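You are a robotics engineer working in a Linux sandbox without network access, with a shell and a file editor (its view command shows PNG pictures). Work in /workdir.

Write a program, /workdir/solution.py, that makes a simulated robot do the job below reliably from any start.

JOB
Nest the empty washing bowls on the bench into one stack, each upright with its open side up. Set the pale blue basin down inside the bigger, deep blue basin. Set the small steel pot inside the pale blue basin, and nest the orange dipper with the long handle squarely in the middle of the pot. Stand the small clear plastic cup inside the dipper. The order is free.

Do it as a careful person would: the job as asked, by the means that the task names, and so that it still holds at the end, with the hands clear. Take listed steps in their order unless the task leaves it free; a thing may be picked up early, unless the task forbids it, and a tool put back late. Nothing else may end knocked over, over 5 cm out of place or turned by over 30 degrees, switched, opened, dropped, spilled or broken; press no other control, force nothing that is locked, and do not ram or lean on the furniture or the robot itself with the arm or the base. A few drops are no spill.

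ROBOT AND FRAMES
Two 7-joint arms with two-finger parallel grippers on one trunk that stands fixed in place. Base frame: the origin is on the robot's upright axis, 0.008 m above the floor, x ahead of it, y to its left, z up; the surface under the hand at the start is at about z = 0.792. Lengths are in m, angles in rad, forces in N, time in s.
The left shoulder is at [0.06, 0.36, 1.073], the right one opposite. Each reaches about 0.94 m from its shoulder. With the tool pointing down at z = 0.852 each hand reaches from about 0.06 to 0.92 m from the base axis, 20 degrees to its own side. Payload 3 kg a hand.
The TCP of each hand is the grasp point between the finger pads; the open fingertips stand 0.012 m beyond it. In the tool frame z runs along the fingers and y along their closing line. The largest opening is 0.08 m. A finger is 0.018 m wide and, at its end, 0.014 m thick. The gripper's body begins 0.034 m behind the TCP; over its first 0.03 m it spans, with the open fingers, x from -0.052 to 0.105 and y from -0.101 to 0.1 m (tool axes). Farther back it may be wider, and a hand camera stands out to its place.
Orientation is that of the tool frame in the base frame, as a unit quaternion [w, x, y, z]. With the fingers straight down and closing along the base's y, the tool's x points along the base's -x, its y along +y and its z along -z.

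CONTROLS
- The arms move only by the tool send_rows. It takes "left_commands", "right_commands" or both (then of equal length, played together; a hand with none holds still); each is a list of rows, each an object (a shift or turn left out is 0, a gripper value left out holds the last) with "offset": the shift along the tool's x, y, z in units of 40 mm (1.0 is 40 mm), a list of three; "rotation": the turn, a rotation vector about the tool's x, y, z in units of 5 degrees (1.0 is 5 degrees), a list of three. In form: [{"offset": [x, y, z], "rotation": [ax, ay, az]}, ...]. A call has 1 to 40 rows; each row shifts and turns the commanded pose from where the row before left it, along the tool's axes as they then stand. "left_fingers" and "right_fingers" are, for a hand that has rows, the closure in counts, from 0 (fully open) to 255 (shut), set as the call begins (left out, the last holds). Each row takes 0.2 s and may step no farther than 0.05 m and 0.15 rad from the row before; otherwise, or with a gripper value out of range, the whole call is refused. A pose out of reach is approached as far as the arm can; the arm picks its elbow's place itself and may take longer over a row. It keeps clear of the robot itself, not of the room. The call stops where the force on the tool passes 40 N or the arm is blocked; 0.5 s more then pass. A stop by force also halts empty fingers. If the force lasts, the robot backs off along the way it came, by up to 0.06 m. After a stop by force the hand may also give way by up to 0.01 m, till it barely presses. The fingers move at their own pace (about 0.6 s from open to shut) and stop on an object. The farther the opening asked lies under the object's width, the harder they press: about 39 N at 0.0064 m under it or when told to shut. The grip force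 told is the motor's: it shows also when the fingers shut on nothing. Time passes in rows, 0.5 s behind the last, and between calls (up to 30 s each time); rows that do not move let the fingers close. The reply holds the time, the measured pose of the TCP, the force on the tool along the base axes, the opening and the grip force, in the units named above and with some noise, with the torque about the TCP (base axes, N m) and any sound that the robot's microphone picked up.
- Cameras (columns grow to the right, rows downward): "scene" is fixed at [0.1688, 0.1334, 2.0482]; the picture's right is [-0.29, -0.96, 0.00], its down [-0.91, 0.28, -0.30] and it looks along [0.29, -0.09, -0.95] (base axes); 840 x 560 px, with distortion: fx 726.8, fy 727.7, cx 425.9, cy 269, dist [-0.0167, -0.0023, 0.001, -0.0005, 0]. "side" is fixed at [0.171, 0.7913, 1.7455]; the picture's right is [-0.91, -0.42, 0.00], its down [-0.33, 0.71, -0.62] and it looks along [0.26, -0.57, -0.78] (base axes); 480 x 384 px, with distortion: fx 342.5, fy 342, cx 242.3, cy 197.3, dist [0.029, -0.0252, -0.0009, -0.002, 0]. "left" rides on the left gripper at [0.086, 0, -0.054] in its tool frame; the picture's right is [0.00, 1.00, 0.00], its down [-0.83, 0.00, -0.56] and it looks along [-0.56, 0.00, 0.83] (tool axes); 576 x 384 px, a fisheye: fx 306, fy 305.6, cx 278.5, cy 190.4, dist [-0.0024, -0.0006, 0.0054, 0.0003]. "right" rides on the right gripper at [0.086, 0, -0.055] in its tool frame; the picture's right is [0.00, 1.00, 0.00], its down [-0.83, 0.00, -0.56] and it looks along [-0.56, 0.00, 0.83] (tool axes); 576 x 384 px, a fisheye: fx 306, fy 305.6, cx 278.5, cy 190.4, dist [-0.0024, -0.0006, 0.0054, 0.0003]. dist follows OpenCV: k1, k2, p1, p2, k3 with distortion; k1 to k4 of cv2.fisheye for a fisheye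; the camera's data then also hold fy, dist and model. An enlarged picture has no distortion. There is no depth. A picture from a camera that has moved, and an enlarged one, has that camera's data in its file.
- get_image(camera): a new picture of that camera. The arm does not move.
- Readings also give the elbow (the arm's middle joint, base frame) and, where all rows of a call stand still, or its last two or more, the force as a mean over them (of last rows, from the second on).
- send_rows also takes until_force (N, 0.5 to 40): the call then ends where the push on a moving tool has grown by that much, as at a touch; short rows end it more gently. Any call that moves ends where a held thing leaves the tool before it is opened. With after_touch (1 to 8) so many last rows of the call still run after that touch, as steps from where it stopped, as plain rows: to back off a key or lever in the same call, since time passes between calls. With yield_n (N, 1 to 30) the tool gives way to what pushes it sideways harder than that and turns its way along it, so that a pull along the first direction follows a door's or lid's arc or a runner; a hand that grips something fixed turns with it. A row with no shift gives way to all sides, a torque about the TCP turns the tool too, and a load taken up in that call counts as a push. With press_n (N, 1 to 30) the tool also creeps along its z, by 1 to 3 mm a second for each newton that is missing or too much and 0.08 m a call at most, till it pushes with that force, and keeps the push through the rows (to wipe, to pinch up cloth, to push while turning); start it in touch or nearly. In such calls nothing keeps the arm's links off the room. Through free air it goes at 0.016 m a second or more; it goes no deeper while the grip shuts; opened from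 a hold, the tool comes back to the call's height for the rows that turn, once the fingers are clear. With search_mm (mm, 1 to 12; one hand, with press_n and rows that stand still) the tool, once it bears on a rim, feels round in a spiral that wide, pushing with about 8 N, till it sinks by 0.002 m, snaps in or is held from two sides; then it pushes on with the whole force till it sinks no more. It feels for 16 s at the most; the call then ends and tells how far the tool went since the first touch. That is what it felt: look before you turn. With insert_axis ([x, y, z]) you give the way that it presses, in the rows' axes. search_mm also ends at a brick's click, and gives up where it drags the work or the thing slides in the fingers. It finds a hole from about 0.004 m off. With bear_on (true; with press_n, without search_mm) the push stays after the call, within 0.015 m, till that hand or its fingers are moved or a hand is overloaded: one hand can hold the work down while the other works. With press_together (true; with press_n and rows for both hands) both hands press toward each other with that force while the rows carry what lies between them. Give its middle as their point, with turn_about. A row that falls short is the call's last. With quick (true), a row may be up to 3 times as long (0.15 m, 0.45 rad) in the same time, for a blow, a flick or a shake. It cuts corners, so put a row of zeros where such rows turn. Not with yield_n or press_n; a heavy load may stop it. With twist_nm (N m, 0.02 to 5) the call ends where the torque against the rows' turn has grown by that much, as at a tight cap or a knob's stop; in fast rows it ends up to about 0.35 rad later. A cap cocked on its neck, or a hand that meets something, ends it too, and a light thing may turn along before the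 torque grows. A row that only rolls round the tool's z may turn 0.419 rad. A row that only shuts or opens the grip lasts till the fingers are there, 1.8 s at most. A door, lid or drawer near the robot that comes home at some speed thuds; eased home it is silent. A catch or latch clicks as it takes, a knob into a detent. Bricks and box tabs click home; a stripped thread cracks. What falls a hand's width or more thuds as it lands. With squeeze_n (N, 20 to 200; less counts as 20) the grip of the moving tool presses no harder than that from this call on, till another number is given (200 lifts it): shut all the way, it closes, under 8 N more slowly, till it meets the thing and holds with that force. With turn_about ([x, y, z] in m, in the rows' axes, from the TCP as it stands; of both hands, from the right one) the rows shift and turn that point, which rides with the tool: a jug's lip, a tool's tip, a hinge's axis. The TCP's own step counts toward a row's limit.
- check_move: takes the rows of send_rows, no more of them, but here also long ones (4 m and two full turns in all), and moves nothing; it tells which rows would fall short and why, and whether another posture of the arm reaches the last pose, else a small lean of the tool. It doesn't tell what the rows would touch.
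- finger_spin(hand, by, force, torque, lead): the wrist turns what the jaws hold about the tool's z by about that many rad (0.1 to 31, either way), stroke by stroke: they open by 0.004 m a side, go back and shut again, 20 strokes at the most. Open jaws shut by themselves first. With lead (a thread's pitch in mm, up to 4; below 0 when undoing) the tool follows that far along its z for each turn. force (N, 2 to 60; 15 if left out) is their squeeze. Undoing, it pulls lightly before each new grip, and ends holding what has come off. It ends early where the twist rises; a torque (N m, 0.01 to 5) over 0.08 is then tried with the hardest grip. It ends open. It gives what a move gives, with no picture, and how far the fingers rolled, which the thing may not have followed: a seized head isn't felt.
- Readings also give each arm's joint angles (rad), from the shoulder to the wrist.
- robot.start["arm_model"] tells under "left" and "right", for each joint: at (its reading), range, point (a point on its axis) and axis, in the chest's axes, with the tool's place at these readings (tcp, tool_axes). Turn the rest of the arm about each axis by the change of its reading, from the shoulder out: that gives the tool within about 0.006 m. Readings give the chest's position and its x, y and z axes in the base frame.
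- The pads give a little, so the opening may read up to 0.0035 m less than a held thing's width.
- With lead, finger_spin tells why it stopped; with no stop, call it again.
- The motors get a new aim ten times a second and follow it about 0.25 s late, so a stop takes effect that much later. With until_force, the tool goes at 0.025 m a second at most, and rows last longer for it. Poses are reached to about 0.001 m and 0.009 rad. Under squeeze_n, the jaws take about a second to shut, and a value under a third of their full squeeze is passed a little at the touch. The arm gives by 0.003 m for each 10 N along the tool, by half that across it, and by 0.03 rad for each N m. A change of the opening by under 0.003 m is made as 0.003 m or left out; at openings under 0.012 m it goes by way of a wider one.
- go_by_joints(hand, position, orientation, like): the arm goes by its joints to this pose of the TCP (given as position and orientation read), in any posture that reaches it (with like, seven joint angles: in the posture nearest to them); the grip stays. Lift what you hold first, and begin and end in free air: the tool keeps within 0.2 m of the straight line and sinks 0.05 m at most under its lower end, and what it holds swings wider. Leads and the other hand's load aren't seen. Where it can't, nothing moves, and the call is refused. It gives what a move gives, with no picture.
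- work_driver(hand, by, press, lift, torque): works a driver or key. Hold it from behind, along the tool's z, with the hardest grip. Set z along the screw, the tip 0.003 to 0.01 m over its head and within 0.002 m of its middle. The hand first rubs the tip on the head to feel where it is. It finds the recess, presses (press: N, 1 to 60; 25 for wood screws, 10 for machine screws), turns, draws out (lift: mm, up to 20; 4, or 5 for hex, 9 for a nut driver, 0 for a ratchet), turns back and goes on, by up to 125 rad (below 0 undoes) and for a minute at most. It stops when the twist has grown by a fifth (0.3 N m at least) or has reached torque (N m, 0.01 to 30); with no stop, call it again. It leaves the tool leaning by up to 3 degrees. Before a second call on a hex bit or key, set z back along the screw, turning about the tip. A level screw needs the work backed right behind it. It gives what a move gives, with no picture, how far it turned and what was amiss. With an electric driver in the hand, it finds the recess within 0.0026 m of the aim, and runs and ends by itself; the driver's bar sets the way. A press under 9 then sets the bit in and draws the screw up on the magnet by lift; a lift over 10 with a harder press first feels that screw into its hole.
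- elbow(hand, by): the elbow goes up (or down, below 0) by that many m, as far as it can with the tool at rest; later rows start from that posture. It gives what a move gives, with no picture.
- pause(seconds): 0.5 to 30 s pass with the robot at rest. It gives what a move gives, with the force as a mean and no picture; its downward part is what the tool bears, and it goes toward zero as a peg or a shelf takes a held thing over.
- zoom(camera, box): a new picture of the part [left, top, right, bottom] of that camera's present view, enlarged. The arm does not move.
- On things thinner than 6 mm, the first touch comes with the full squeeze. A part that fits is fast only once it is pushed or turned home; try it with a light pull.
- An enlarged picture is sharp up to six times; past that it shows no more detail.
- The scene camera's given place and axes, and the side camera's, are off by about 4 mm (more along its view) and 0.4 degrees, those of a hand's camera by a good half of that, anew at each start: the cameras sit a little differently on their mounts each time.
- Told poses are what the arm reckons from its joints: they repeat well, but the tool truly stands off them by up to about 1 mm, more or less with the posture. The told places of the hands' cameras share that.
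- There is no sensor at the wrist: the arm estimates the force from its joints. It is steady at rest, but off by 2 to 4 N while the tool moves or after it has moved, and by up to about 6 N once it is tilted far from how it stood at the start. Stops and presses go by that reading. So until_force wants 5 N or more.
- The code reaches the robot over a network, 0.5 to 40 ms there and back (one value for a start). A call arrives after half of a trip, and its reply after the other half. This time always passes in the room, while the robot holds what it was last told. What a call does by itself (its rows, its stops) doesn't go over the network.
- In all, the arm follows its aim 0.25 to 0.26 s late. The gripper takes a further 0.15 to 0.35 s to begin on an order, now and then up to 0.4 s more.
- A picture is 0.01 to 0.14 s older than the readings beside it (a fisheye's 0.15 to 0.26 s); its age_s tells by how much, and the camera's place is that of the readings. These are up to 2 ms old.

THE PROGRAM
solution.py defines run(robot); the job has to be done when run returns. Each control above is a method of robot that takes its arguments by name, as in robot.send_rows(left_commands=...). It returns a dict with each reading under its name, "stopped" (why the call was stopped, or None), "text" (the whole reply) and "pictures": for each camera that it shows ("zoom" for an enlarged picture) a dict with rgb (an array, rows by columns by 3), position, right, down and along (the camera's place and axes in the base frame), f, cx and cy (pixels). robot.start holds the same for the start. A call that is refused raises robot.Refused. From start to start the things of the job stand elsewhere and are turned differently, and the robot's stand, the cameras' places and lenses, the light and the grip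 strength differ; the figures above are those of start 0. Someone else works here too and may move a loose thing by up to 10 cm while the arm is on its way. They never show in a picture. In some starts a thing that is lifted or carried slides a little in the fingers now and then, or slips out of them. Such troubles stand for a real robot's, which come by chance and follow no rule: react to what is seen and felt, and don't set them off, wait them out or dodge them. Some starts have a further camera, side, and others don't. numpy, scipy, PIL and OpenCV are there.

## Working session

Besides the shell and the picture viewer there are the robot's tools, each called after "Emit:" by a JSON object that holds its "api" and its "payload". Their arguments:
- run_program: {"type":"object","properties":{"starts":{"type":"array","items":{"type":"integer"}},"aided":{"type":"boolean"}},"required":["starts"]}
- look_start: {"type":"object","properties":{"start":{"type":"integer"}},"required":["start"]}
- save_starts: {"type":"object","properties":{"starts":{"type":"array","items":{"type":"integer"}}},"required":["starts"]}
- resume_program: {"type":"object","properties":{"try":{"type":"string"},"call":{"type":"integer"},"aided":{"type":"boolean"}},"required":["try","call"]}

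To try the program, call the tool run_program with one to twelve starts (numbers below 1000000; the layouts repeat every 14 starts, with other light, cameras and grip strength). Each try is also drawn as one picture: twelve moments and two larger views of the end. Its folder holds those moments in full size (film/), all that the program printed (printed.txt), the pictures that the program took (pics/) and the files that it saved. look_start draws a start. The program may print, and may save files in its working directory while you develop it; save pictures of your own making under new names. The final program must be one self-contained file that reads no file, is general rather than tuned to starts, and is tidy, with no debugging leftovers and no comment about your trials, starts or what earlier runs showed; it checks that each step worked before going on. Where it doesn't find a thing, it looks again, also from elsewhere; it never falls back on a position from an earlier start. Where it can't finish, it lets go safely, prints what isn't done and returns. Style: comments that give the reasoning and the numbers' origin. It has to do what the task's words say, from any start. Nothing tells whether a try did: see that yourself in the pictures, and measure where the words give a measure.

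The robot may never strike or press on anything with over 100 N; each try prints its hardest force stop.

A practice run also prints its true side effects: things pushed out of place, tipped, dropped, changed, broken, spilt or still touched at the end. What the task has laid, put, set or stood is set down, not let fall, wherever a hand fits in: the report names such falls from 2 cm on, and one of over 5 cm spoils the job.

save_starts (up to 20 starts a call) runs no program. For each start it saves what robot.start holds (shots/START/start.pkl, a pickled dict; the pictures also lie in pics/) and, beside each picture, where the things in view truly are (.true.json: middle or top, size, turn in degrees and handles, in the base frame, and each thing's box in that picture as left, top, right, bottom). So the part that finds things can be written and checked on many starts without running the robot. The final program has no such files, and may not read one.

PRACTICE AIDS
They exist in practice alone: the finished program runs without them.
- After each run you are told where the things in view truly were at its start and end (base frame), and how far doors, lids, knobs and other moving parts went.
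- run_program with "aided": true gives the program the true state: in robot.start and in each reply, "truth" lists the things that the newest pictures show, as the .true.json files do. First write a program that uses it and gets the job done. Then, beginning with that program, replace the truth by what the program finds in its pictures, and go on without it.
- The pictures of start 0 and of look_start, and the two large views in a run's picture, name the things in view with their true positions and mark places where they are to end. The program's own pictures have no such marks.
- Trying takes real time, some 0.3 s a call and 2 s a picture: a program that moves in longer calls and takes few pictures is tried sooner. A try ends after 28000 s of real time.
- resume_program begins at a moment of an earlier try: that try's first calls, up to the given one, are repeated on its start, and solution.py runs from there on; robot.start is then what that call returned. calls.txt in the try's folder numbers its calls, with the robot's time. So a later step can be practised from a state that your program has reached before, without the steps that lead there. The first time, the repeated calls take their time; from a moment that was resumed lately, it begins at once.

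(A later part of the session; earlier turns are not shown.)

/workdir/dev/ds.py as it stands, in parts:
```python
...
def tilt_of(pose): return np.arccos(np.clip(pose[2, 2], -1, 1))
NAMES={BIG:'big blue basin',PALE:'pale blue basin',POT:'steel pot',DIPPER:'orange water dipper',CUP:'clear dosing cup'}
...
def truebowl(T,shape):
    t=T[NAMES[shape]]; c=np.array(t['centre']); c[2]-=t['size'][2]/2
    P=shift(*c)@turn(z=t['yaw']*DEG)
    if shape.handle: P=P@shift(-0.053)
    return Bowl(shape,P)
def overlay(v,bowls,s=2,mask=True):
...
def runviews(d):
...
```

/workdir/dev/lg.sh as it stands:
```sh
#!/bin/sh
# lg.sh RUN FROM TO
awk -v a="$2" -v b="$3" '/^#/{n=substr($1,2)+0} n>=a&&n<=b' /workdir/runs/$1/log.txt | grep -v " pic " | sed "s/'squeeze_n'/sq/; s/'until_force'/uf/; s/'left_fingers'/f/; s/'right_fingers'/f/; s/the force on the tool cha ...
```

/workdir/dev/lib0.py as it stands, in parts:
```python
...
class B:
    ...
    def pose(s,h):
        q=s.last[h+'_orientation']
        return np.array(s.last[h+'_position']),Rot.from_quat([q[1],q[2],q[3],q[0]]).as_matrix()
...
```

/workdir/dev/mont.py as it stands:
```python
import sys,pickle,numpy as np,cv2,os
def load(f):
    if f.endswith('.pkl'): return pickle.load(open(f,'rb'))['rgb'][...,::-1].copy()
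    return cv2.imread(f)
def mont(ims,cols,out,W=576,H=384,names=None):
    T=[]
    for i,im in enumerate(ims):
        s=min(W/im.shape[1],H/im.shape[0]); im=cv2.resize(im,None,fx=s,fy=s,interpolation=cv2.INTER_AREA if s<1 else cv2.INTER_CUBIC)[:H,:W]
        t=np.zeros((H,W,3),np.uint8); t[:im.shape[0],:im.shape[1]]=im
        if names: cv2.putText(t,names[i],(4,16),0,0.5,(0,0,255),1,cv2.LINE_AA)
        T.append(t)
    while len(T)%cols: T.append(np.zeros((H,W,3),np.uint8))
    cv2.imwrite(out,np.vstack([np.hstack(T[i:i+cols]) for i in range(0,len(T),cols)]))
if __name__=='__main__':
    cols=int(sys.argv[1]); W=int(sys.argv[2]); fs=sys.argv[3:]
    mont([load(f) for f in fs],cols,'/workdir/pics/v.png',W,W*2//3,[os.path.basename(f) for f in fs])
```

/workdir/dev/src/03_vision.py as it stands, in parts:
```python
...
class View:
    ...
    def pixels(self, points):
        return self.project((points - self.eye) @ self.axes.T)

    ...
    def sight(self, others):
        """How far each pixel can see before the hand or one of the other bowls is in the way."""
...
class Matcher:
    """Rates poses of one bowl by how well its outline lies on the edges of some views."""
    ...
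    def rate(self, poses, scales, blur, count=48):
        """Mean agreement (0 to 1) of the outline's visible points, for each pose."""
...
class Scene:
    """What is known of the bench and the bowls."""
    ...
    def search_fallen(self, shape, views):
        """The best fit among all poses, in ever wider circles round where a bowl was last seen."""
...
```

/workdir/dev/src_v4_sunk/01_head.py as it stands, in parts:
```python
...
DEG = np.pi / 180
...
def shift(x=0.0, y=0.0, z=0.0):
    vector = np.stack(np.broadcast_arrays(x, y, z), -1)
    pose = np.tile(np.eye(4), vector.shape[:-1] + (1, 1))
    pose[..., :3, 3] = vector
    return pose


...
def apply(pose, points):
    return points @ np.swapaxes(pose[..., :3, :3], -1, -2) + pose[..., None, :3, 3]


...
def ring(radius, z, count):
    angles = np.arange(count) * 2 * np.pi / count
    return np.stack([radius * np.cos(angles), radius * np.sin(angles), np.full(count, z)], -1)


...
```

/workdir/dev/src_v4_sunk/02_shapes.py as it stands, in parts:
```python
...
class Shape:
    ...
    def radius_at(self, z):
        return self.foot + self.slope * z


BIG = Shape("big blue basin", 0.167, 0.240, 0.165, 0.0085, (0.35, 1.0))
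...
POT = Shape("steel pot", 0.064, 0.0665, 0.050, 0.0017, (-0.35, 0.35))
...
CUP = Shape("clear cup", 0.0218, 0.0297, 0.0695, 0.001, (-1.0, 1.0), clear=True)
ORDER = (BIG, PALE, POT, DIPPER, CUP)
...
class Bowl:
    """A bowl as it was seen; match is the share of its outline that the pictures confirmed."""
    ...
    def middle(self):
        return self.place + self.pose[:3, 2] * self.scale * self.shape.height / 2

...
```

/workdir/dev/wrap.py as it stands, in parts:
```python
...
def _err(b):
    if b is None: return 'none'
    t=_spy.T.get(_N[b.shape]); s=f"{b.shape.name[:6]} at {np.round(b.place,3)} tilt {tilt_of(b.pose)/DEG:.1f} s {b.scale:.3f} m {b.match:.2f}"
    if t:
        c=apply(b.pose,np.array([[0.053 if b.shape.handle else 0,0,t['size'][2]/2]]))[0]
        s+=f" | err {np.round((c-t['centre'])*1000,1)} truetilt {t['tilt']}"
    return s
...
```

Emit:
{"api": "run_program", "payload": {"starts": [33,5,61,75,60,62,63,64,65,66,67,68], "aided": true}}

```text
start 33: the program ran to its end; ended at 294 s after 141 calls; force stops 0; side effects: pale basin was dropped, not set down; pale blue basin was let fall 9 cm into its place; picture: runs/037_start33/film.png
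truly, at the start (base frame, m): pale blue basin middle [0.593, -0.322, 0.874], turned -96.0 degrees; big blue basin middle [0.615, 0.148, 0.897], turned -96.0 degrees; steel pot middle [0.391, -0.149, 0.834], turned -96.0 degrees; orange water dipper middle [0.359, -0.43, 0.854], turned -96.0 degrees; clear dosing cup middle [0.558, 0.479, 0.843], turned -52.0 degrees; green spout cap middle [0.799, -0.476, 1.039], turned -106.0 degrees
truly, at the end (base frame, m): pale blue basin middle [0.645, 0.147, 0.878], turned -86.0 degrees; big blue basin middle [0.629, 0.149, 0.897], turned -96.0 degrees; steel pot middle [0.665, 0.162, 0.842], turned -91.0 degrees; orange water dipper middle [0.617, 0.138, 0.866], turned -151.0 degrees; clear dosing cup middle [0.663, 0.165, 0.859], turned -78.0 degrees; sponge middle [0.513, -0.766, 0.824]
#61 FELL basin tilt 0 r 0.02 up 0.07 m 0.73  err [ 1.1 -0.3  1.9]

start 5: the program ran to its end; ended at 241 s after 124 calls; force stops 0; side effects: none; picture: runs/037_start5/film.png
truly, at the start (base frame, m): pale blue basin middle [0.593, -0.322, 0.874], turned -96.0 degrees; big blue basin middle [0.615, 0.148, 0.897], turned -96.0 degrees; steel pot middle [0.391, -0.149, 0.834], turned -96.0 degrees; orange water dipper middle [0.359, -0.43, 0.854], turned -96.0 degrees; clear dosing cup middle [0.558, 0.479, 0.843], turned -52.0 degrees
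truly, at the end (base frame, m): pale blue basin middle [0.618, 0.145, 0.878], turned -81.0 degrees; big blue basin middle [0.615, 0.148, 0.897], turned -96.0 degrees; steel pot middle [0.639, 0.162, 0.842], turned -77.0 degrees; orange water dipper middle [0.592, 0.134, 0.866], turned -150.0 degrees; clear dosing cup middle [0.638, 0.161, 0.859], turned -79.0 degrees; sponge middle [0.513, -0.766, 0.824]

start 61: the program ran to its end; ended at 239 s after 124 calls; force stops 0; side effects: none; picture: runs/037_start61/film.png
truly, at the start (base frame, m): pale blue basin middle [0.593, -0.322, 0.874], turned -96.0 degrees; big blue basin middle [0.615, 0.148, 0.897], turned -96.0 degrees; steel pot middle [0.391, -0.149, 0.834], turned -96.0 degrees; orange water dipper middle [0.359, -0.43, 0.854], turned -96.0 degrees; clear dosing cup middle [0.558, 0.479, 0.843], turned -52.0 degrees; green spout cap middle [0.799, -0.476, 1.039], turned -106.0 degrees; washing-up liquid middle [0.799, -0.476, 0.92], turned -106.0 degrees; spray bottle trigger middle [0.926, -0.305, 1.033], turned to -0.0 degrees (shut 0.0, open 20.0)
truly, at the end (base frame, m): pale blue basin middle [0.615, 0.146, 0.878], turned -79.0 degrees; big blue basin middle [0.615, 0.148, 0.897], turned -96.0 degrees; steel pot middle [0.634, 0.164, 0.842], turned -83.0 degrees; orange water dipper middle [0.59, 0.133, 0.866], turned -143.0 degrees; clear dosing cup middle [0.632, 0.166, 0.859], turned -49.0 degrees; sponge middle [0.513, -0.766, 0.824]
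truly, parts that move: spray bottle trigger turns from 0 (shut) to 20 (open) degrees: -0 at the start, -0 to -0 on the way, -0 at the end; green bench drawer slides from 0 (shut) to 330 (open) mm: 0 at the start, 0 to 0 on the way, 0 at the end; yellow bench drawer slides from 0 (shut) to 330 (open) mm: 0 at the start, 0 to 0 on the way, 0 at the end

start 75: the program ran to its end; ended at 276 s after 144 calls; force stops 0; side effects: none; picture: runs/037_start75/film.png
truly, at the start (base frame, m): pale blue basin middle [0.593, -0.322, 0.874], turned -96.0 degrees; big blue basin middle [0.615, 0.148, 0.897], turned -96.0 degrees; steel pot middle [0.391, -0.149, 0.834], turned -96.0 degrees; orange water dipper middle [0.359, -0.43, 0.854], turned -96.0 degrees; clear dosing cup middle [0.558, 0.479, 0.843], turned -52.0 degrees; green spout cap middle [0.799, -0.476, 1.039], turned -106.0 degrees
truly, at the end (base frame, m): pale blue basin middle [0.619, 0.151, 0.878], turned -80.0 degrees; big blue basin middle [0.615, 0.148, 0.897], turned -96.0 degrees; steel pot middle [0.637, 0.169, 0.842], turned -84.0 degrees; orange water dipper middle [0.594, 0.139, 0.866], turned -144.0 degrees; clear dosing cup middle [0.638, 0.17, 0.859], turned -38.0 degrees; sponge middle [0.513, -0.766, 0.824]
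clear cup is not where it was

start 60: the program ran to its end; ended at 304 s after 151 calls; force stops 0; side effects: none; picture: runs/037_start60/film.png
truly, at the start (base frame, m): pale blue basin middle [0.597, -0.215, 0.858], turned -94.0 degrees; big blue basin middle [0.597, 0.256, 0.881], turned -94.0 degrees; steel pot middle [0.387, -0.051, 0.818], turned -94.0 degrees; orange water dipper middle [0.368, -0.543, 0.839], turned -136.0 degrees; clear dosing cup middle [0.489, 0.722, 0.828], turned 30.0 degrees; conditioner bottle middle [0.895, 0.124, 1.548], turned -95.0 degrees; toilet roll middle [0.92, -0.018, 1.499], turned -105.0 degrees; green spout cap middle [0.81, -0.359, 1.024], turned -104.0 degrees; cream cleaner middle [0.903, 0.251, 1.562], turned -91.0 degrees
truly, at the end (base frame, m): pale blue basin middle [0.596, 0.264, 0.862], turned -61.0 degrees; big blue basin middle [0.597, 0.256, 0.881], turned -94.0 degrees; steel pot middle [0.614, 0.285, 0.826], turned -107.0 degrees; orange water dipper middle [0.571, 0.252, 0.851], turned -143.0 degrees; clear dosing cup middle [0.613, 0.284, 0.844], turned 31.0 degrees; sponge middle [0.538, -0.662, 0.809]; crumpled tissue middle [0.624, 0.632, 0.799], its own corners [[0.628, 0.579, 0.817], [0.61, 0.558, 0.793], [0.634, 0.705, 0.793], [0.64, 0.702, 0.819]], 29% lying open
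steel pot is not where it was

start 62: the program ran to its end; ended at 227 s after 120 calls; force stops 0; side effects: none; picture: runs/037_start62/film.png
truly, at the start (base frame, m): pale blue basin middle [0.619, -0.177, 0.872], turned -86.0 degrees; big blue basin middle [0.556, 0.29, 0.895], turned -86.0 degrees; steel pot middle [0.389, -0.043, 0.832], turned -86.0 degrees; orange water dipper middle [0.409, -0.325, 0.852], turned -86.0 degrees; clear dosing cup middle [0.427, 0.758, 0.841], turned -58.0 degrees; green spout cap middle [0.85, -0.291, 1.037], turned -96.0 degrees; body wash bottle middle [0.898, -0.239, 1.549], turned -86.0 degrees; conditioner bottle middle [0.865, 0.256, 1.56], turned -88.0 degrees; washing-up liquid middle [0.85, -0.291, 0.919], turned -96.0 degrees; body wash bottle middle [0.891, -0.151, 1.549], turned -85.0 degrees; spray bottle trigger middle [0.944, -0.1, 1.031], turned to -0.0 degrees (shut 0.0, open 20.0)
truly, at the end (base frame, m): pale blue basin middle [0.56, 0.29, 0.876], turned -27.0 degrees; big blue basin middle [0.556, 0.29, 0.895], turned -86.0 degrees; steel pot middle [0.575, 0.31, 0.84], turned -83.0 degrees; orange water dipper middle [0.552, 0.263, 0.864], turned -113.0 degrees; clear dosing cup middle [0.573, 0.313, 0.857], turned -56.0 degrees; crumpled tissue middle [0.529, 0.724, 0.813], its own corners [[0.54, 0.672, 0.83], [0.524, 0.649, 0.806], [0.528, 0.798, 0.806], [0.535, 0.795, 0.832]], 29% lying open; sponge middle [0.621, -0.628, 0.822]
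truly, parts that move: spray bottle trigger turns from 0 (shut) to 20 (open) degrees: -0 at the start, -0 to -0 on the way, -0 at the end; green bench drawer slides from 0 (shut) to 330 (open) mm: 0 at the start, 0 to 0 on the way, 0 at the end; yellow bench drawer slides from 0 (shut) to 330 (open) mm: 0 at the start, 0 to 0 on the way, 0 at the end

start 63: the program ran to its end; ended at 317 s after 174 calls; force stops 0; side effects: none; picture: runs/037_start63/film.png
truly, at the start (base frame, m): pale blue basin middle [0.64, -0.316, 0.868], turned -87.0 degrees; big blue basin middle [0.588, 0.152, 0.891], turned -87.0 degrees; steel pot middle [0.413, -0.177, 0.828], turned -87.0 degrees; orange water dipper middle [0.426, -0.46, 0.848], turned -87.0 degrees; clear dosing cup middle [0.532, 0.498, 0.837], turned 132.0 degrees; green spout cap middle [0.868, -0.436, 1.033], turned -97.0 degrees
truly, at the end (base frame, m): pale blue basin middle [0.584, 0.153, 0.871], turned -43.0 degrees; big blue basin middle [0.588, 0.152, 0.891], turned -87.0 degrees; steel pot middle [0.603, 0.172, 0.836], turned -84.0 degrees; orange water dipper middle [0.56, 0.141, 0.86], turned -143.0 degrees; clear dosing cup middle [0.601, 0.174, 0.853], turned 144.0 degrees; crumpled tissue middle [0.563, 0.73, 0.808], its own corners [[0.573, 0.677, 0.826], [0.557, 0.654, 0.802], [0.565, 0.803, 0.802], [0.572, 0.801, 0.828]], 29% lying open
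steel pot is not in sight | steel pot is not in sight | steel pot is not in sight | PUT orange dipper stand

start 64: the program ran to its end; ended at 284 s after 147 calls; force stops 0; side effects: none; picture: runs/037_start64/film.png
truly, at the start (base frame, m): pale blue basin middle [0.61, -0.215, 0.862], turned -88.0 degrees; big blue basin middle [0.567, 0.254, 0.885], turned -88.0 degrees; steel pot middle [0.386, -0.072, 0.823], turned -88.0 degrees; orange water dipper middle [0.394, -0.355, 0.843], turned -88.0 degrees; clear dosing cup middle [0.49, 0.669, 0.832], turned 25.0 degrees; green spout cap middle [0.835, -0.339, 1.028], turned -98.0 degrees; body wash bottle middle [0.886, -0.284, 1.546], turned -88.0 degrees; body wash bottle middle [0.883, -0.196, 1.546], turned -87.0 degrees; cream cleaner middle [0.889, -0.403, 1.552], turned -89.0 degrees; conditioner bottle middle [0.873, 0.213, 1.561], turned -90.0 degrees; cream cleaner middle [0.869, 0.34, 1.552], turned -86.0 degrees; toilet roll middle [0.911, 0.074, 1.503], turned -100.0 degrees
truly, at the end (base frame, m): pale blue basin middle [0.575, 0.258, 0.866], turned -29.0 degrees; big blue basin middle [0.567, 0.254, 0.885], turned -88.0 degrees; steel pot middle [0.592, 0.277, 0.831], turned -69.0 degrees; orange water dipper middle [0.554, 0.24, 0.855], turned -135.0 degrees; clear dosing cup middle [0.591, 0.279, 0.848], turned 22.0 degrees; crumpled tissue middle [0.557, 0.694, 0.803], its own corners [[0.566, 0.641, 0.821], [0.55, 0.619, 0.797], [0.56, 0.768, 0.797], [0.566, 0.765, 0.823]], 29% lying open; sponge middle [0.592, -0.666, 0.813]
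hand met something on its way to the steel pot

start 65: the program ran to its end; ended at 225 s after 120 calls; force stops 0; side effects: none; picture: runs/037_start65/film.png
truly, at the start (base frame, m): pale blue basin middle [0.609, -0.208, 0.865], turned -91.0 degrees; big blue basin middle [0.587, 0.262, 0.888], turned -91.0 degrees; steel pot middle [0.333, -0.068, 0.825], turned -1.0 degrees; orange water dipper middle [0.387, -0.338, 0.845], turned -91.0 degrees; clear dosing cup middle [0.426, 0.679, 0.834], turned -127.0 degrees; green spout cap middle [0.829, -0.342, 1.03], turned -101.0 degrees
truly, at the end (base frame, m): pale blue basin middle [0.591, 0.261, 0.868], turned -32.0 degrees; big blue basin middle [0.587, 0.262, 0.888], turned -91.0 degrees; steel pot middle [0.609, 0.281, 0.833], turned 0.0 degrees; orange water dipper middle [0.584, 0.233, 0.857], turned -116.0 degrees; clear dosing cup middle [0.606, 0.282, 0.85], turned -131.0 degrees; sponge middle [0.571, -0.658, 0.815]; crumpled tissue middle [0.597, 0.684, 0.805], its own corners [[0.604, 0.631, 0.823], [0.586, 0.609, 0.799], [0.603, 0.758, 0.799], [0.61, 0.755, 0.825]], 29% lying open
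truly, parts that move: green bench drawer slides from 0 (shut) to 330 (open) mm: 0 at the start, 0 to 0 on the way, 0 at the end; blue bench drawer slides from 0 (shut) to 330 (open) mm: 0 at the start, 0 to 0 on the way, 0 at the end; yellow bench drawer slides from 0 (shut) to 330 (open) mm: 0 at the start, 0 to 0 on the way, 0 at the end

start 66: the program ran to its end; ended at 267 s after 137 calls; force stops 0; side effects: none; picture: runs/037_start66/film.png
truly, at the start (base frame, m): pale blue basin middle [0.603, -0.115, 0.864], turned -86.0 degrees; big blue basin middle [0.542, 0.352, 0.887], turned -86.0 degrees; steel pot middle [0.374, 0.02, 0.824], turned -86.0 degrees; orange water dipper middle [0.393, -0.263, 0.844], turned -86.0 degrees; clear dosing cup middle [0.325, 0.711, 0.833], turned 15.0 degrees; green spout cap middle [0.834, -0.23, 1.029], turned -96.0 degrees; washing-up liquid middle [0.834, -0.23, 0.91], turned -96.0 degrees; conditioner bottle middle [0.853, 0.281, 1.552], turned -88.0 degrees
truly, at the end (base frame, m): pale blue basin middle [0.543, 0.351, 0.868], turned -11.0 degrees; big blue basin middle [0.542, 0.352, 0.887], turned -86.0 degrees; steel pot middle [0.558, 0.372, 0.832], turned -74.0 degrees; orange water dipper middle [0.532, 0.325, 0.856], turned -117.0 degrees; clear dosing cup middle [0.556, 0.373, 0.849], turned 15.0 degrees; sponge middle [0.603, -0.566, 0.814]; crumpled tissue middle [0.518, 0.749, 0.804], its own corners [[0.529, 0.697, 0.822], [0.514, 0.674, 0.798], [0.518, 0.823, 0.798], [0.525, 0.82, 0.824]], 29% lying open
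truly, parts that move: green bench drawer slides from 0 (shut) to 330 (open) mm: 0 at the start, 0 to 0 on the way, 0 at the end; blue bench drawer slides from 0 (shut) to 330 (open) mm: 0 at the start, 0 to 0 on the way, 0 at the end
orange dipper has been moved

start 67: the program ran to its end; ended at 267 s after 140 calls; force stops 0; side effects: none; picture: runs/037_start67/film.png
truly, at the start (base frame, m): pale blue basin middle [0.656, -0.189, 0.864], turned -92.0 degrees; big blue basin middle [0.643, 0.282, 0.887], turned -92.0 degrees; steel pot middle [0.441, -0.031, 0.825], turned -92.0 degrees; orange water dipper middle [0.431, -0.314, 0.845], turned -92.0 degrees; clear dosing cup middle [0.576, 0.646, 0.834], turned -46.0 degrees; green spout cap middle [0.873, -0.327, 1.03], turned -102.0 degrees
truly, at the end (base frame, m): pale blue basin middle [0.649, 0.287, 0.868], turned -44.0 degrees; big blue basin middle [0.643, 0.282, 0.887], turned -92.0 degrees; steel pot middle [0.666, 0.306, 0.833], turned -88.0 degrees; orange water dipper middle [0.64, 0.26, 0.857], turned -116.0 degrees; clear dosing cup middle [0.663, 0.308, 0.85], turned -47.0 degrees; sponge middle [0.609, -0.638, 0.815]
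truly, parts that move: green bench drawer slides from 0 (shut) to 330 (open) mm: 0 at the start, 0 to 0 on the way, 0 at the end; yellow bench drawer slides from 0 (shut) to 330 (open) mm: 0 at the start, 0 to 0 on the way, 0 at the end
clear cup is not where it was

start 68: the program ran to its end; ended at 542 s after 220 calls; force stops 2, the hardest at 73 N; side effects: dose cup tipped; picture: runs/037_start68/film.png
truly, at the start (base frame, m): pale blue basin middle [0.613, -0.168, 0.872], turned -89.0 degrees; big blue basin middle [0.578, 0.301, 0.895], turned -89.0 degrees; steel pot middle [0.391, -0.021, 0.832], turned -89.0 degrees; orange water dipper middle [0.394, -0.304, 0.852], turned -89.0 degrees; clear dosing cup middle [0.473, 0.616, 0.841], turned 61.0 degrees; green spout cap middle [0.836, -0.296, 1.037], turned -99.0 degrees; body wash bottle middle [0.888, -0.265, 1.555], turned -89.0 degrees; body wash bottle middle [0.886, -0.177, 1.555], turned -88.0 degrees; spray bottle trigger middle [0.942, -0.11, 1.031], turned to -0.0 degrees (shut 0.0, open 20.0); washing-up liquid middle [0.836, -0.296, 0.918], turned -99.0 degrees
truly, at the end (base frame, m): pale blue basin middle [0.581, 0.304, 0.876], turned -15.0 degrees; big blue basin middle [0.578, 0.302, 0.895], turned -89.0 degrees; steel pot middle [0.598, 0.326, 0.84], turned -89.0 degrees; orange water dipper middle [0.573, 0.278, 0.864], turned -116.0 degrees; clear dosing cup middle [0.366, 0.569, 0.833], turned 148.0 degrees; sponge middle [0.588, -0.618, 0.822]; crumpled tissue middle [0.576, 0.718, 0.812], its own corners [[0.584, 0.665, 0.83], [0.567, 0.643, 0.806], [0.58, 0.791, 0.806], [0.587, 0.788, 0.832]], 29% lying open
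truly, parts that move: spray bottle trigger turns from 0 (shut) to 20 (open) degrees: -0 at the start, -0 to -0 on the way, -0 at the end; green bench drawer slides from 0 (shut) to 330 (open) mm: 0 at the start, 0 to 0 on the way, 0 at the end; yellow bench drawer slides from 0 (shut) to 330 (open) mm: 0 at the start, 0 to 0 on the way, 0 at the end
clear cup is not where it was | #154 FELL cup tilt 84 r 0.34 up 0.03 m 0.52  err [ 468.1 -867.3   -5.6] | right  9 (right hand): the force on the tool passed its limit at 73 N (the readings are from after t | clear cup has been moved | right  9 (right hand): the force on the tool passed its limit at 55 N (the readings are from after t | Not done: the clear cup is not nested in the orange dipper.
```

```bash
cd /workdir; sh dev/lg.sh 037_start33 22 36 | grep -v search | cut -c1-140; echo; sh dev/lg.sh 037_start68 122 180 | cut -c1-140 | sed 's/ J \[.*//; s/truetilt/tt/'
```

```text
#22 t51.4 l n13 {uf: 6} [ 0.436 -0.281 0.916] F [-1.9, -0.4, 1.4] op 0.044 0.1 J [0.6 0.7 0.5]
#23 t53.3 l n4 {sq: 200, f: 255} [ 0.436 -0.281 0.916] F [-1.5, -1.0, 2.8] op 0.003 29.2 J [0.6 0.7 0.5]
#24 t54.8 l n5 [ 0.436 -0.281 0.946] F [-0.5, 0.1, 0.6] op 0.003 28.9 J [0.6 0.7 0.6]
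 look_at_load pale b at [ 0.593 -0.319 0.842] tilt 0.6 s 0.994 m 0.65 | err [ 1.4 -2.6 4.2] truetilt 1 tcp r,z 0.1622 0.1036 (0.3s)
#27 check every row is in reach
#28 t59.7 l n20 [0.453 0.143 1.116] F [-1.6, -0.5, -0.4] op 0.003 29.2 J [ 0.2 -0.5 0.3]
 look_at_load pale b at [0.614 0.141 1.008] tilt 2.7 s 0.994 m 0.58 | err [ 1.9 -3.9 -0.7] truetilt 0 tcp r,z 0.1622 0.1052 (0.3s)
 track big bl at [0.615 0.148 0.808] tilt 0.0 s 1.001 m 0.63 | err [ 0.1 0.2 -0.1] truetilt 0 (0.3s)
#31 t62.4 l n8 [0.478 0.146 1.048] F [-2.6, 0.6, -0.2] op 0.003 28.8 J [ 0.2 -0.3 0.3]
 look_at_load pale b at [0.608 0.149 0.907] tilt 14.6 s 0.994 m 0.57 | err [ 1.6 -6.4 2.4] truetilt 14 tcp r,z 0.1612 0.1037 (0.3s)
 track big bl at [0.616 0.149 0.809] tilt 0.0 s 1.001 m 0.62 | err [1.1 0.8 0.9] truetilt 0 (0.6s)
#34 t64.8 l n3 [0.48 0.145 1.048] F [-1.2, 0.2, 2.5] op 0.0 0.0 STOP stopped in row 3 (left hand): the held thing left the tool; the command
Looking again: the left hand did not arrive: stopped in row 3 (left hand): the held thing left the tool; the commanded pose is now the measu
 look_at_load SETBACK the pale blue basin is not in the fingers
Looking again: the pale blue basin is not in the fingers
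#35 t65.3 l n5 [0.48 0.145 1.058] F [-1.1, 0.0, 1.1] op 0.0 20.8 STOP stopped in row 1 (left hand): the held thing left the tool; the comman
Looking again: the left hand did not arrive: stopped in row 1 (left hand): the held thing left the tool; the commanded pose is now the measu
#36 t66.8 l n5 [0.48 0.145 1.09 ] F [-1.4, -0.5, 0.8] op 0.0 21.4 J [ 0.2 -0.3 0.3]

#122 t236.7 l n13 {uf: 6} [0.444 0.695 0.87 ] F [1.5, 0.6, 1.5] op 0.0796 0.1
#123 t239.2 l n4 {sq: 20, f: 255} [0.444 0.695 0.87 ] F [1.5, 0.5, 1.3] op 0.0592 20.0
#124 t240.8 l n5 [0.444 0.695 0.9 ] F [1.4, -0.3, -1.2] op 0.0592 20.2
 look_at_load clear at [0.445 0.695 0.833] tilt 0.5 s 1.027 m 0.68 | err [ 3.5 -0.2 -3.4] tt 0 tcp r,z 0.0018 0.0670 (0.2s)
#126 check every row is in reach
#127 t243.1 l n19 [0.47 0.632 1.022] F [1.5, -0.2, 1.0] op 0.0464 0.1 STOP stopped in row 7 (left hand): the held thing left the tool; the c
Looking again: the left hand did not arrive: stopped in row 7 (left hand): the held thing left the tool; the commanded pose is now the measu
 look_at_load clear at [0.471 0.632 0.955] tilt 0.4 s 1.027 m 0.68 | err [ 84.3 76.1 156.9] tt 84 tcp r,z 0.0018 0.0670 (0.3s)
#129 check every row is in reach
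#130 t249.8 l n29 [ 0.501 -0.094 0.948] F [1.5, -0.7, 0.2] op 0.0 3.3
 look_at_load SETBACK the clear cup is not in the fingers
Looking again: the clear cup is not in the fingers
#131 t252.8 l n12 [ 0.501 -0.093 1.085] F [1.1, -0.9, -0.6] op 0.0 2.6
#132 t257.5 l n21 [0.451 0.55 1.189] F [1.5, 0.5, 0.6] op 0.0 2.9
#133 t259.5 l n4 {sq: 200, f: 0} [0.451 0.55 1.189] F [1.6, 0.4, 0.7] op 0.08 0.0
#135 t262.9 l n14 [0.449 0.15 1.191] F [0.6, -0.1, 1.0] op 0.08 0.1
#137 t266.7 l n16 [0.361 0.58 1.154] F [2.8, -1.2, -0.3] op 0.08 0.1
#138 go_by_joints [0.052, -0.672, -0.712, 2.354, 0.01, 1.408, -1.745]
#139 t271.6 r n16 [ 0.451 -0.55 1.189] F [1.0, 0.4, 0.4] op 0.08 0.0
#141 t275.0 r n14 [ 0.45 -0.149 1.19 ] F [0.6, 0.2, 1.3] op 0.08 0.1
 track big bl at [0.577 0.301 0.805] tilt 0.0 s 1.003 m 0.72 | err [-0.7 -0.8 -1.2] tt 0 (0.6s)
 track pale b at [0.58 0.305 0.812] tilt 0.0 s 0.996 m 0.71 | err [-0.7 1.1 1.3] tt 0 (0.6s)
 track orange at [0.597 0.326 0.817] tilt 0.0 s 0.997 m 0.79 | err [ 0.5 0.2 -0.6] tt 0 (0.7s)
#143 t279.0 r n7 [ 0.564 -0.199 1.085] F [-1.2, 0.8, 0.9] op 0.08 0.0
#145 t280.8 r n6 [ 0.502 -0.095 1.084] F [0.5, -0.5, 1.0] op 0.08 0.1
#147 t282.6 r n6 [0.44 0.008 1.085] F [0.3, 0.0, 1.4] op 0.08 0.1
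 search clear at [0.507 0.086 0.817] tilt 76.8 s 1.027 m 0.24 | err [ 169.7 -501.1 -7.6] tt 84 (6.1s)
 search clear at [0.577 0.027 0.977] tilt 101.1 s 1.027 m 0.23 | err [ 176.4 -543. 137.7] tt 84 (1.6s)
 search clear at [0.592 0.148 0.819] tilt 67.5 s 1.027 m 0.46 | err [ 194.1 -419.5 -0.7] tt 84 (6.5s)
 search clear at [0.689 0.091 1.026] tilt 111.2 s 1.027 m 0.33 | err [ 355.2 -471.1 180.7] tt 84 (2.1s)
 search clear at [ 0.827 -0.333 0.821] tilt 83.9 s 1.027 m 0.53 | err [ 471.4 -868.9 -8.6] tt 84 (6.4s)
 search clear at [0.552 0.3 0.916] tilt 150.7 s 1.027 m 0.35 | err [ 197.2 -256.1 52.5] tt 84 (2.6s)
 search_fallen clear at [ 0.827 -0.333 0.819] tilt 83.0 s 1.027 m 0.53 | err [ 471.8 -868.8 -9.3] tt 84 (30.9s)
#149 t316.6 r n17 [ 0.696 -0.432 1.085] F [-0.4, 0.8, 1.0] op 0.08 0.0
#151 t318.4 r n6 [ 0.688 -0.311 1.085] F [-0.2, 0.6, 1.6] op 0.08 0.1
#153 t320.2 r n6 [ 0.679 -0.191 1.085] F [0.3, 0.8, 0.1] op 0.08 0.1
 search clear at [0.505 0.084 0.821] tilt 83.9 s 1.027 m 0.24 | err [ 169.8 -500.9 -8.7] tt 84 (9.3s)
 search clear at [0.577 0.027 0.978] tilt 103.4 s 1.027 m 0.22 | err [ 177.2 -542.8 136.8] tt 84 (2.5s)
 search clear at [0.49 0.176 0.825] tilt 66.1 s 1.027 m 0.49 | err [ 149.6 -412.1 5.8] tt 84 (9.3s)
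 search clear at [0.646 0.021 1.05 ] tilt 121.4 s 1.027 m 0.33 | err [ 274. -518.7 198.3] tt 84 (2.9s)
 search clear at [ 0.825 -0.332 0.825] tilt 86.6 s 1.027 m 0.52 | err [ 468.3 -867.5 -5.9] tt 84 (9.3s)
 search clear at [0.552 0.3 0.916] tilt 150.7 s 1.027 m 0.35 | err [ 197.2 -256.1 52.5] tt 84 (3.9s)
 search_fallen clear at [ 0.824 -0.332 0.825] tilt 86.7 s 1.027 m 0.52 | err [ 468.1 -867.3 -5.6] tt 84 (43.2s)
Looking #154 FELL cup tilt 84 r 0.34 up 0.03 m 0.52 err [ 468.1 -867.3 -5.6] 
#155 check every row is in reach
 PICK clear cup right az 74 z [ 0.11 0.03 -0.99] x [-0.28 -0.96 -0.06] rel [ 0.26 0.97 -0. ]
#156 t351.7 r n4 {sq: 200, f: 0} [ 0.679 -0.191 1.085] F [0.2, 0.9, 0.1] op 0.08 0.0
#157 t355.0 r n14 [ 0.828 -0.299 1.085] F [-0.3, 1.7, -0.2] op 0.08 0.0
 search clear at [ 0.847 -0.287 0.803] tilt 0.0 s 1.027 m 0.45 | err [ 480.9 -855.6 4.7] tt 84 (0.1s)
 track clear at [ 0.824 -0.332 0.825] tilt 86.7 s 1.027 m 0.52 | err [ 468.1 -867.3 -5.6] tt 84 UNSEEN (0.3s)
#159 t357.7 r n17 [ 0.831 -0.3 1.009] F [1.1, 1.8, 0.6] op 0.08 0.0 STOP stopped in row 9 (right hand): the force on the tool passed its lim
Looking again: the right hand did not arrive: stopped in row 9 (right hand): the force on the tool passed its limit at 73 N (the readings ar
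#160 t359.9 r n8 [ 0.831 -0.299 1.082] F [0.3, 0.9, 1.5] op 0.08 0.2
#161 t364.0 r n18 [ 0.359 -0.58 1.154] F [0.1, 2.6, -0.5] op 0.08 0.0
#162 go_by_joints [0.045, -0.681, -0.703, 2.361, 0.007, 1.407, -1.749]
#163 t369.9 l n16 [0.45 0.55 1.19] F [1.3, -1.5, -0.6] op 0.08 0.0
#165 t373.3 l n14 [0.45 0.149 1.189] F [2.3, -1.5, 0.1] op 0.08 0.1
#167 t377.1 l n16 [0.36 0.58 1.156] F [1.4, -0.7, -1.0] op 0.08 0.0
#168 go_by_joints [0.047, -0.675, -0.705, 2.354, 0.009, 1.414, -1.744]
#169 t381.8 r n16 [ 0.45 -0.55 1.189] F [0.1, -0.1, 1.6] op 0.08 0.0
#171 t385.2 r n14 [ 0.449 -0.151 1.192] F [0.0, -0.6, 0.2] op 0.08 0.1
 track big bl at [0.578 0.301 0.805] tilt 0.0 s 1.003 m 0.74 | err [-0.5 -0.9 -0.9] tt 0 (0.6s)
 track pale b at [0.58 0.305 0.812] tilt 0.0 s 0.996 m 0.69 | err [-0.7 0.8 1.7] tt 0 (0.6s)
 track orange at [0.597 0.325 0.817] tilt 0.0 s 0.997 m 0.80 | err [ 0.8 -0.3 -1. ] tt 0 (0.7s)
 search clear at [ 0.819 -0.287 0.81 ] tilt 0.0 s 1.027 m 0.32 | err [ 453.2 -856.1 12. ] tt 84 (0.5s)
 track clear at [ 0.83 -0.334 0.816] tilt 80.4 s 1.027 m 0.56 | err [ 473.8 -869.5 -11.2] tt 84 (1.1s)
#173 check every row is in reach
 PICK clear cup right az 74 z [ 0.09 -0.04 -0.99] x [-0.31 -0.95 0.01] rel [ 0.25 0.95 -0.17]
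#174 t392.0 r n4 {sq: 200, f: 0} [ 0.449 -0.151 1.192] F [0.0, -0.6, 0.0] op 0.08 0.1
#175 t395.6 r n15 [ 0.839 -0.287 1.085] F [1.8, 1.0, 0.8] op 0.08 0.1
 search clear at [ 0.842 -0.291 0.807] tilt 0.0 s 1.027 m 0.50 | err [ 476.5 -859.7 9.1] tt 84 (0.1s)
 track clear at [ 0.842 -0.291 0.807] tilt 0.0 s 1.027 m 0.50 | err [ 476.5 -859.7 9.1] tt 84 (0.3s)
Looking again: the clear cup has been moved
#177 t400.3 r n19 [ 0.36 -0.581 1.156] F [-0.6, 1.9, 0.0] op 0.08 0.2
#178 go_by_joints [0.051, -0.677, -0.709, 2.354, 0.007, 1.412, -1.745]
#179 t406.0 l n16 [0.45 0.55 1.19] F [1.1, -0.1, 0.3] op 0.08 0.0
```

```bash
cd /workdir/dev && cat > t21.py <<'E'
from ds import *
V=runviews('037_start68'); T=V[151].truth
print(V.ns[:6])
B=[truebowl(V[141].truth,s) for s in ORDER[:4]]; sc=Scene(); sc.bench=.805; sc.bowls={b.shape:b for b in B}
sc.last_seen[CUP]=Bowl(CUP,shift(.83,-.31,.81),1.027)
views=[V[n] for n in(134,136,140,142,144,146,148,150,152,154)] if 134 in V.ns else None
b=sc.search_fallen(CUP,views); print(b.place,b.match,tilt_of(b.pose)/DEG)
for n in(134,136,140,142,144,146,148,150,152,154,158,*V.ns[:4]): print(n,Matcher(CUP,[V[n]],B).rate(b.pose[None],b.scale,2).round(2),end=' ')
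print('first',Matcher(CUP,[V[n] for n in V.ns[:4]],[],1.5).rate(b.pose[None],b.scale,2))
def crop(n):
    v=V[n]; u=np.array(v.pixels(b.middle[None])).ravel().astype(int)*3; im=cv2.copyMakeBorder(overlay(v,[b],3),200,200,200,200,0); return im[u[1]:u[1]+400,u[0]:u[0]+400]
cv2.imwrite('/tmp/a.png',np.hstack([crop(n) for n in(142,150,152,154)]))
E
sed -i 's/V\[151\]/V[152]/; s/V\[141\]/V[142]/' t21.py; python t21.py
```

```text
[4, 6, 10, 12, 18, 20]
[ 0.82410725 -0.33189133  0.82558781] 0.5192439965101389 86.83598530443024
134 [0.06] 136 [0.18] 140 [0.] 142 [0.53] 144 [0.44] 146 [0.61] 148 [0.59] 150 [0.34] 152 [0.44] 154 [0.63] 158 [0.22] 4 [0.] 6 [-0.02] 10 [0.] 12 [0.07] first [0.03634606]
```

View /tmp/a.png

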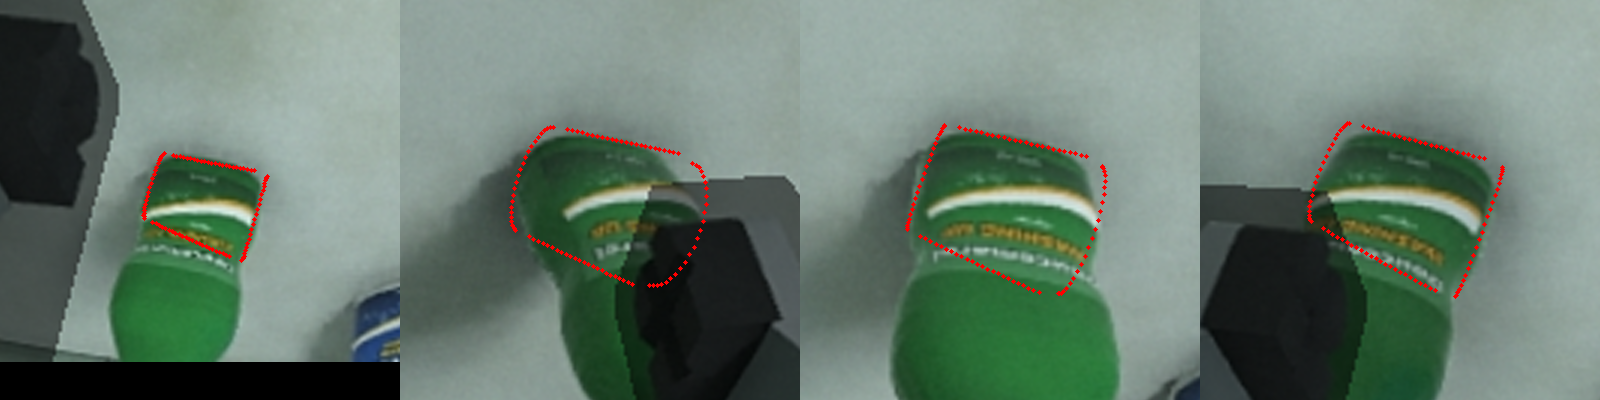

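```bash
cd /workdir/dev && cat > t22.py <<'E'
from ds import *
out=[]
for d in sorted(glob.glob('/workdir/runs/02[12]_*')+glob.glob('/workdir/runs/03[47]_*')):
    V=runviews(d); best=[]
    for n in V.ns[:2]:
        v=V[n]
        if NAMES[CUP] not in v.truth: continue
        b=truebowl(v.truth,CUP); z=.035; u,w=(np.round(x).astype(int) for x in v.pixels(apply(b.pose,ring(CUP.radius_at(z)-.005,z,6))))
        if u.min()<0 or u.max()>575 or w.min()<0 or w.max()>383: continue
        if v.sight([truebowl(v.truth,BIG)])[w,u].min()<9: continue
        rgb=cv2.GaussianBlur(v.picture['rgb'].astype(np.float32),(0,0),1)[w,u]; best.append(np.median(np.ptp(rgb,axis=1)/(rgb.max(1)+8)))
    if best: out.append(max(best))
print(np.sort(out).round(2))
E
python t22.py; cd ..; grep -B6 -m1 "not in sight" runs/037_start63/log.txt | cut -c1-150;  grep -E "search    steel|track steel" runs/037_start63/log.txt | tail -9 | cut -c1-120; grep -B5 -m1 "met something" runs/037_start64/log.txt | cut -c1-190
```

```text
[0.05 0.06 0.07 0.07 0.07 0.08 0.08 0.09 0.09 0.09 0.09 0.09 0.1  0.1
 0.1  0.1  0.1  0.1  0.1  0.1  0.1  0.11 0.11 0.12 0.12 0.13 0.13 0.13
 0.13 0.13 0.14 0.15 0.15 0.17 0.17 0.17 0.17 0.17 0.18 0.18 0.18 0.2 ]
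#83 check every row is in reach
#84 t159.4 r n23  [0.591 0.114 1.071] F [-1.5, -2.1, -2.3] op 0.0034 36.2  J [0.6 0.4 0.1]
#85 pic right
    look_at_load orange at [0.599 0.172 1.002] tilt 0.3 s 0.995 m 0.65 | err [ 0.2 -0.3  2.5] truetilt 1 tcp r,z 0.0583 0.0684 (0.2s)
    search    steel  at [0.577 0.205 0.804] tilt 0.0 s 0.988 m 0.33 | err [-26.   33.   -5.6] truetilt 0 (0.1s)
    track steel  at [0.602 0.172 0.811] tilt 0.0 s 0.988 m 0.83 | err [-0.9  0.   1.1] truetilt 0 UNSEEN (0.3s)
Looking again: the steel pot is not in sight
    track steel  at [0.602 0.172 0.811] tilt 0.0 s 0.988 m 0.83 | err [-0.9  0.   1.1] truetilt 0 UNSEEN (0.3s)
    search    steel  at [0.607 0.192 0.813] tilt 0.0 s 0.988 m 0.35 | err [ 3.9 20.1  2.7] truetilt 0 (0.1s)
    track steel  at [0.602 0.172 0.811] tilt 0.0 s 0.988 m 0.83 | err [-0.9  0.   1.1] truetilt 0 UNSEEN (0.3s)
    search    steel  at [0.605 0.185 0.808] tilt 0.0 s 0.988 m 0.34 | err [ 2.  12.7 -1.8] truetilt 0 (0.1s)
    track steel  at [0.602 0.172 0.811] tilt 0.0 s 0.988 m 0.83 | err [-0.9  0.   1.1] truetilt 0 UNSEEN (0.3s)
    track steel  at [0.603 0.17  0.81 ] tilt 0.0 s 0.988 m 0.77 | err [-0.1 -2.2 -0.3] truetilt 0 (0.6s)
    track steel  at [0.602 0.171 0.811] tilt 0.0 s 0.988 m 0.71 | err [-0.6 -1.   1.3] truetilt 0 (0.2s)
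    search    steel  at [0.602 0.171 0.811] tilt 0.0 s 0.988 m 0.59 | err [-0.7 -0.9  1.4] truetilt 0 (0.2s)
    track steel  at [0.602 0.171 0.811] tilt 0.0 s 0.988 m 0.71 | err [-0.6 -1.   1.3] truetilt 0 (0.3s)
    track steel  at [ 0.384 -0.071  0.801] tilt 0.0 s 0.977 m 0.75 | err [-2.2  0.6  4.2] truetilt 0 (0.3s)
#51 t95.5 l n3  [ 0.326 -0.104  0.885] F [-2.3, -4.5, -0.4] op 0.0302 0.1  J [0.4 0.3 0.6]
    shows steel pot 0.77 (0.0s)
#52 t98.1 l n13 {'until_force': 6} [ 0.327 -0.103  0.851] F [0.5, -1.0, -0.4] op 0.0302 0.0 STOP stopped in row 11 (left hand): the force on the tool changed by as much as was asked; the com
#53 t99.6 l n5  [ 0.327 -0.106  0.886] F [-0.2, -0.7, -0.9] op 0.0302 0.0  J [0.4 0.3 0.6]
Looking again: the hand met something on its way to the steel pot
```

```bash
cd /workdir/dev && cat > t23.py <<'E'
from ds import *
import re
ims=[]
for run in('037_start63','037_start62','037_start64'):
    V=runviews(run); L=open(f'/workdir/runs/{run}/log.txt').read()
    ns=[int(n) for n in re.findall(r'#(\d+) pic \w+\n    look_at_load orange',L)][1:3]
    for n in ns:
        v=V[n]; ims.append(overlay(v,[truebowl(v.truth,POT)],1,False)[40:384,100:480])
cv2.imwrite('/tmp/a.png',np.vstack([np.hstack(ims[::2]),np.hstack(ims[1::2])]))
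E
python t23.py
```

```text
(no output)
```

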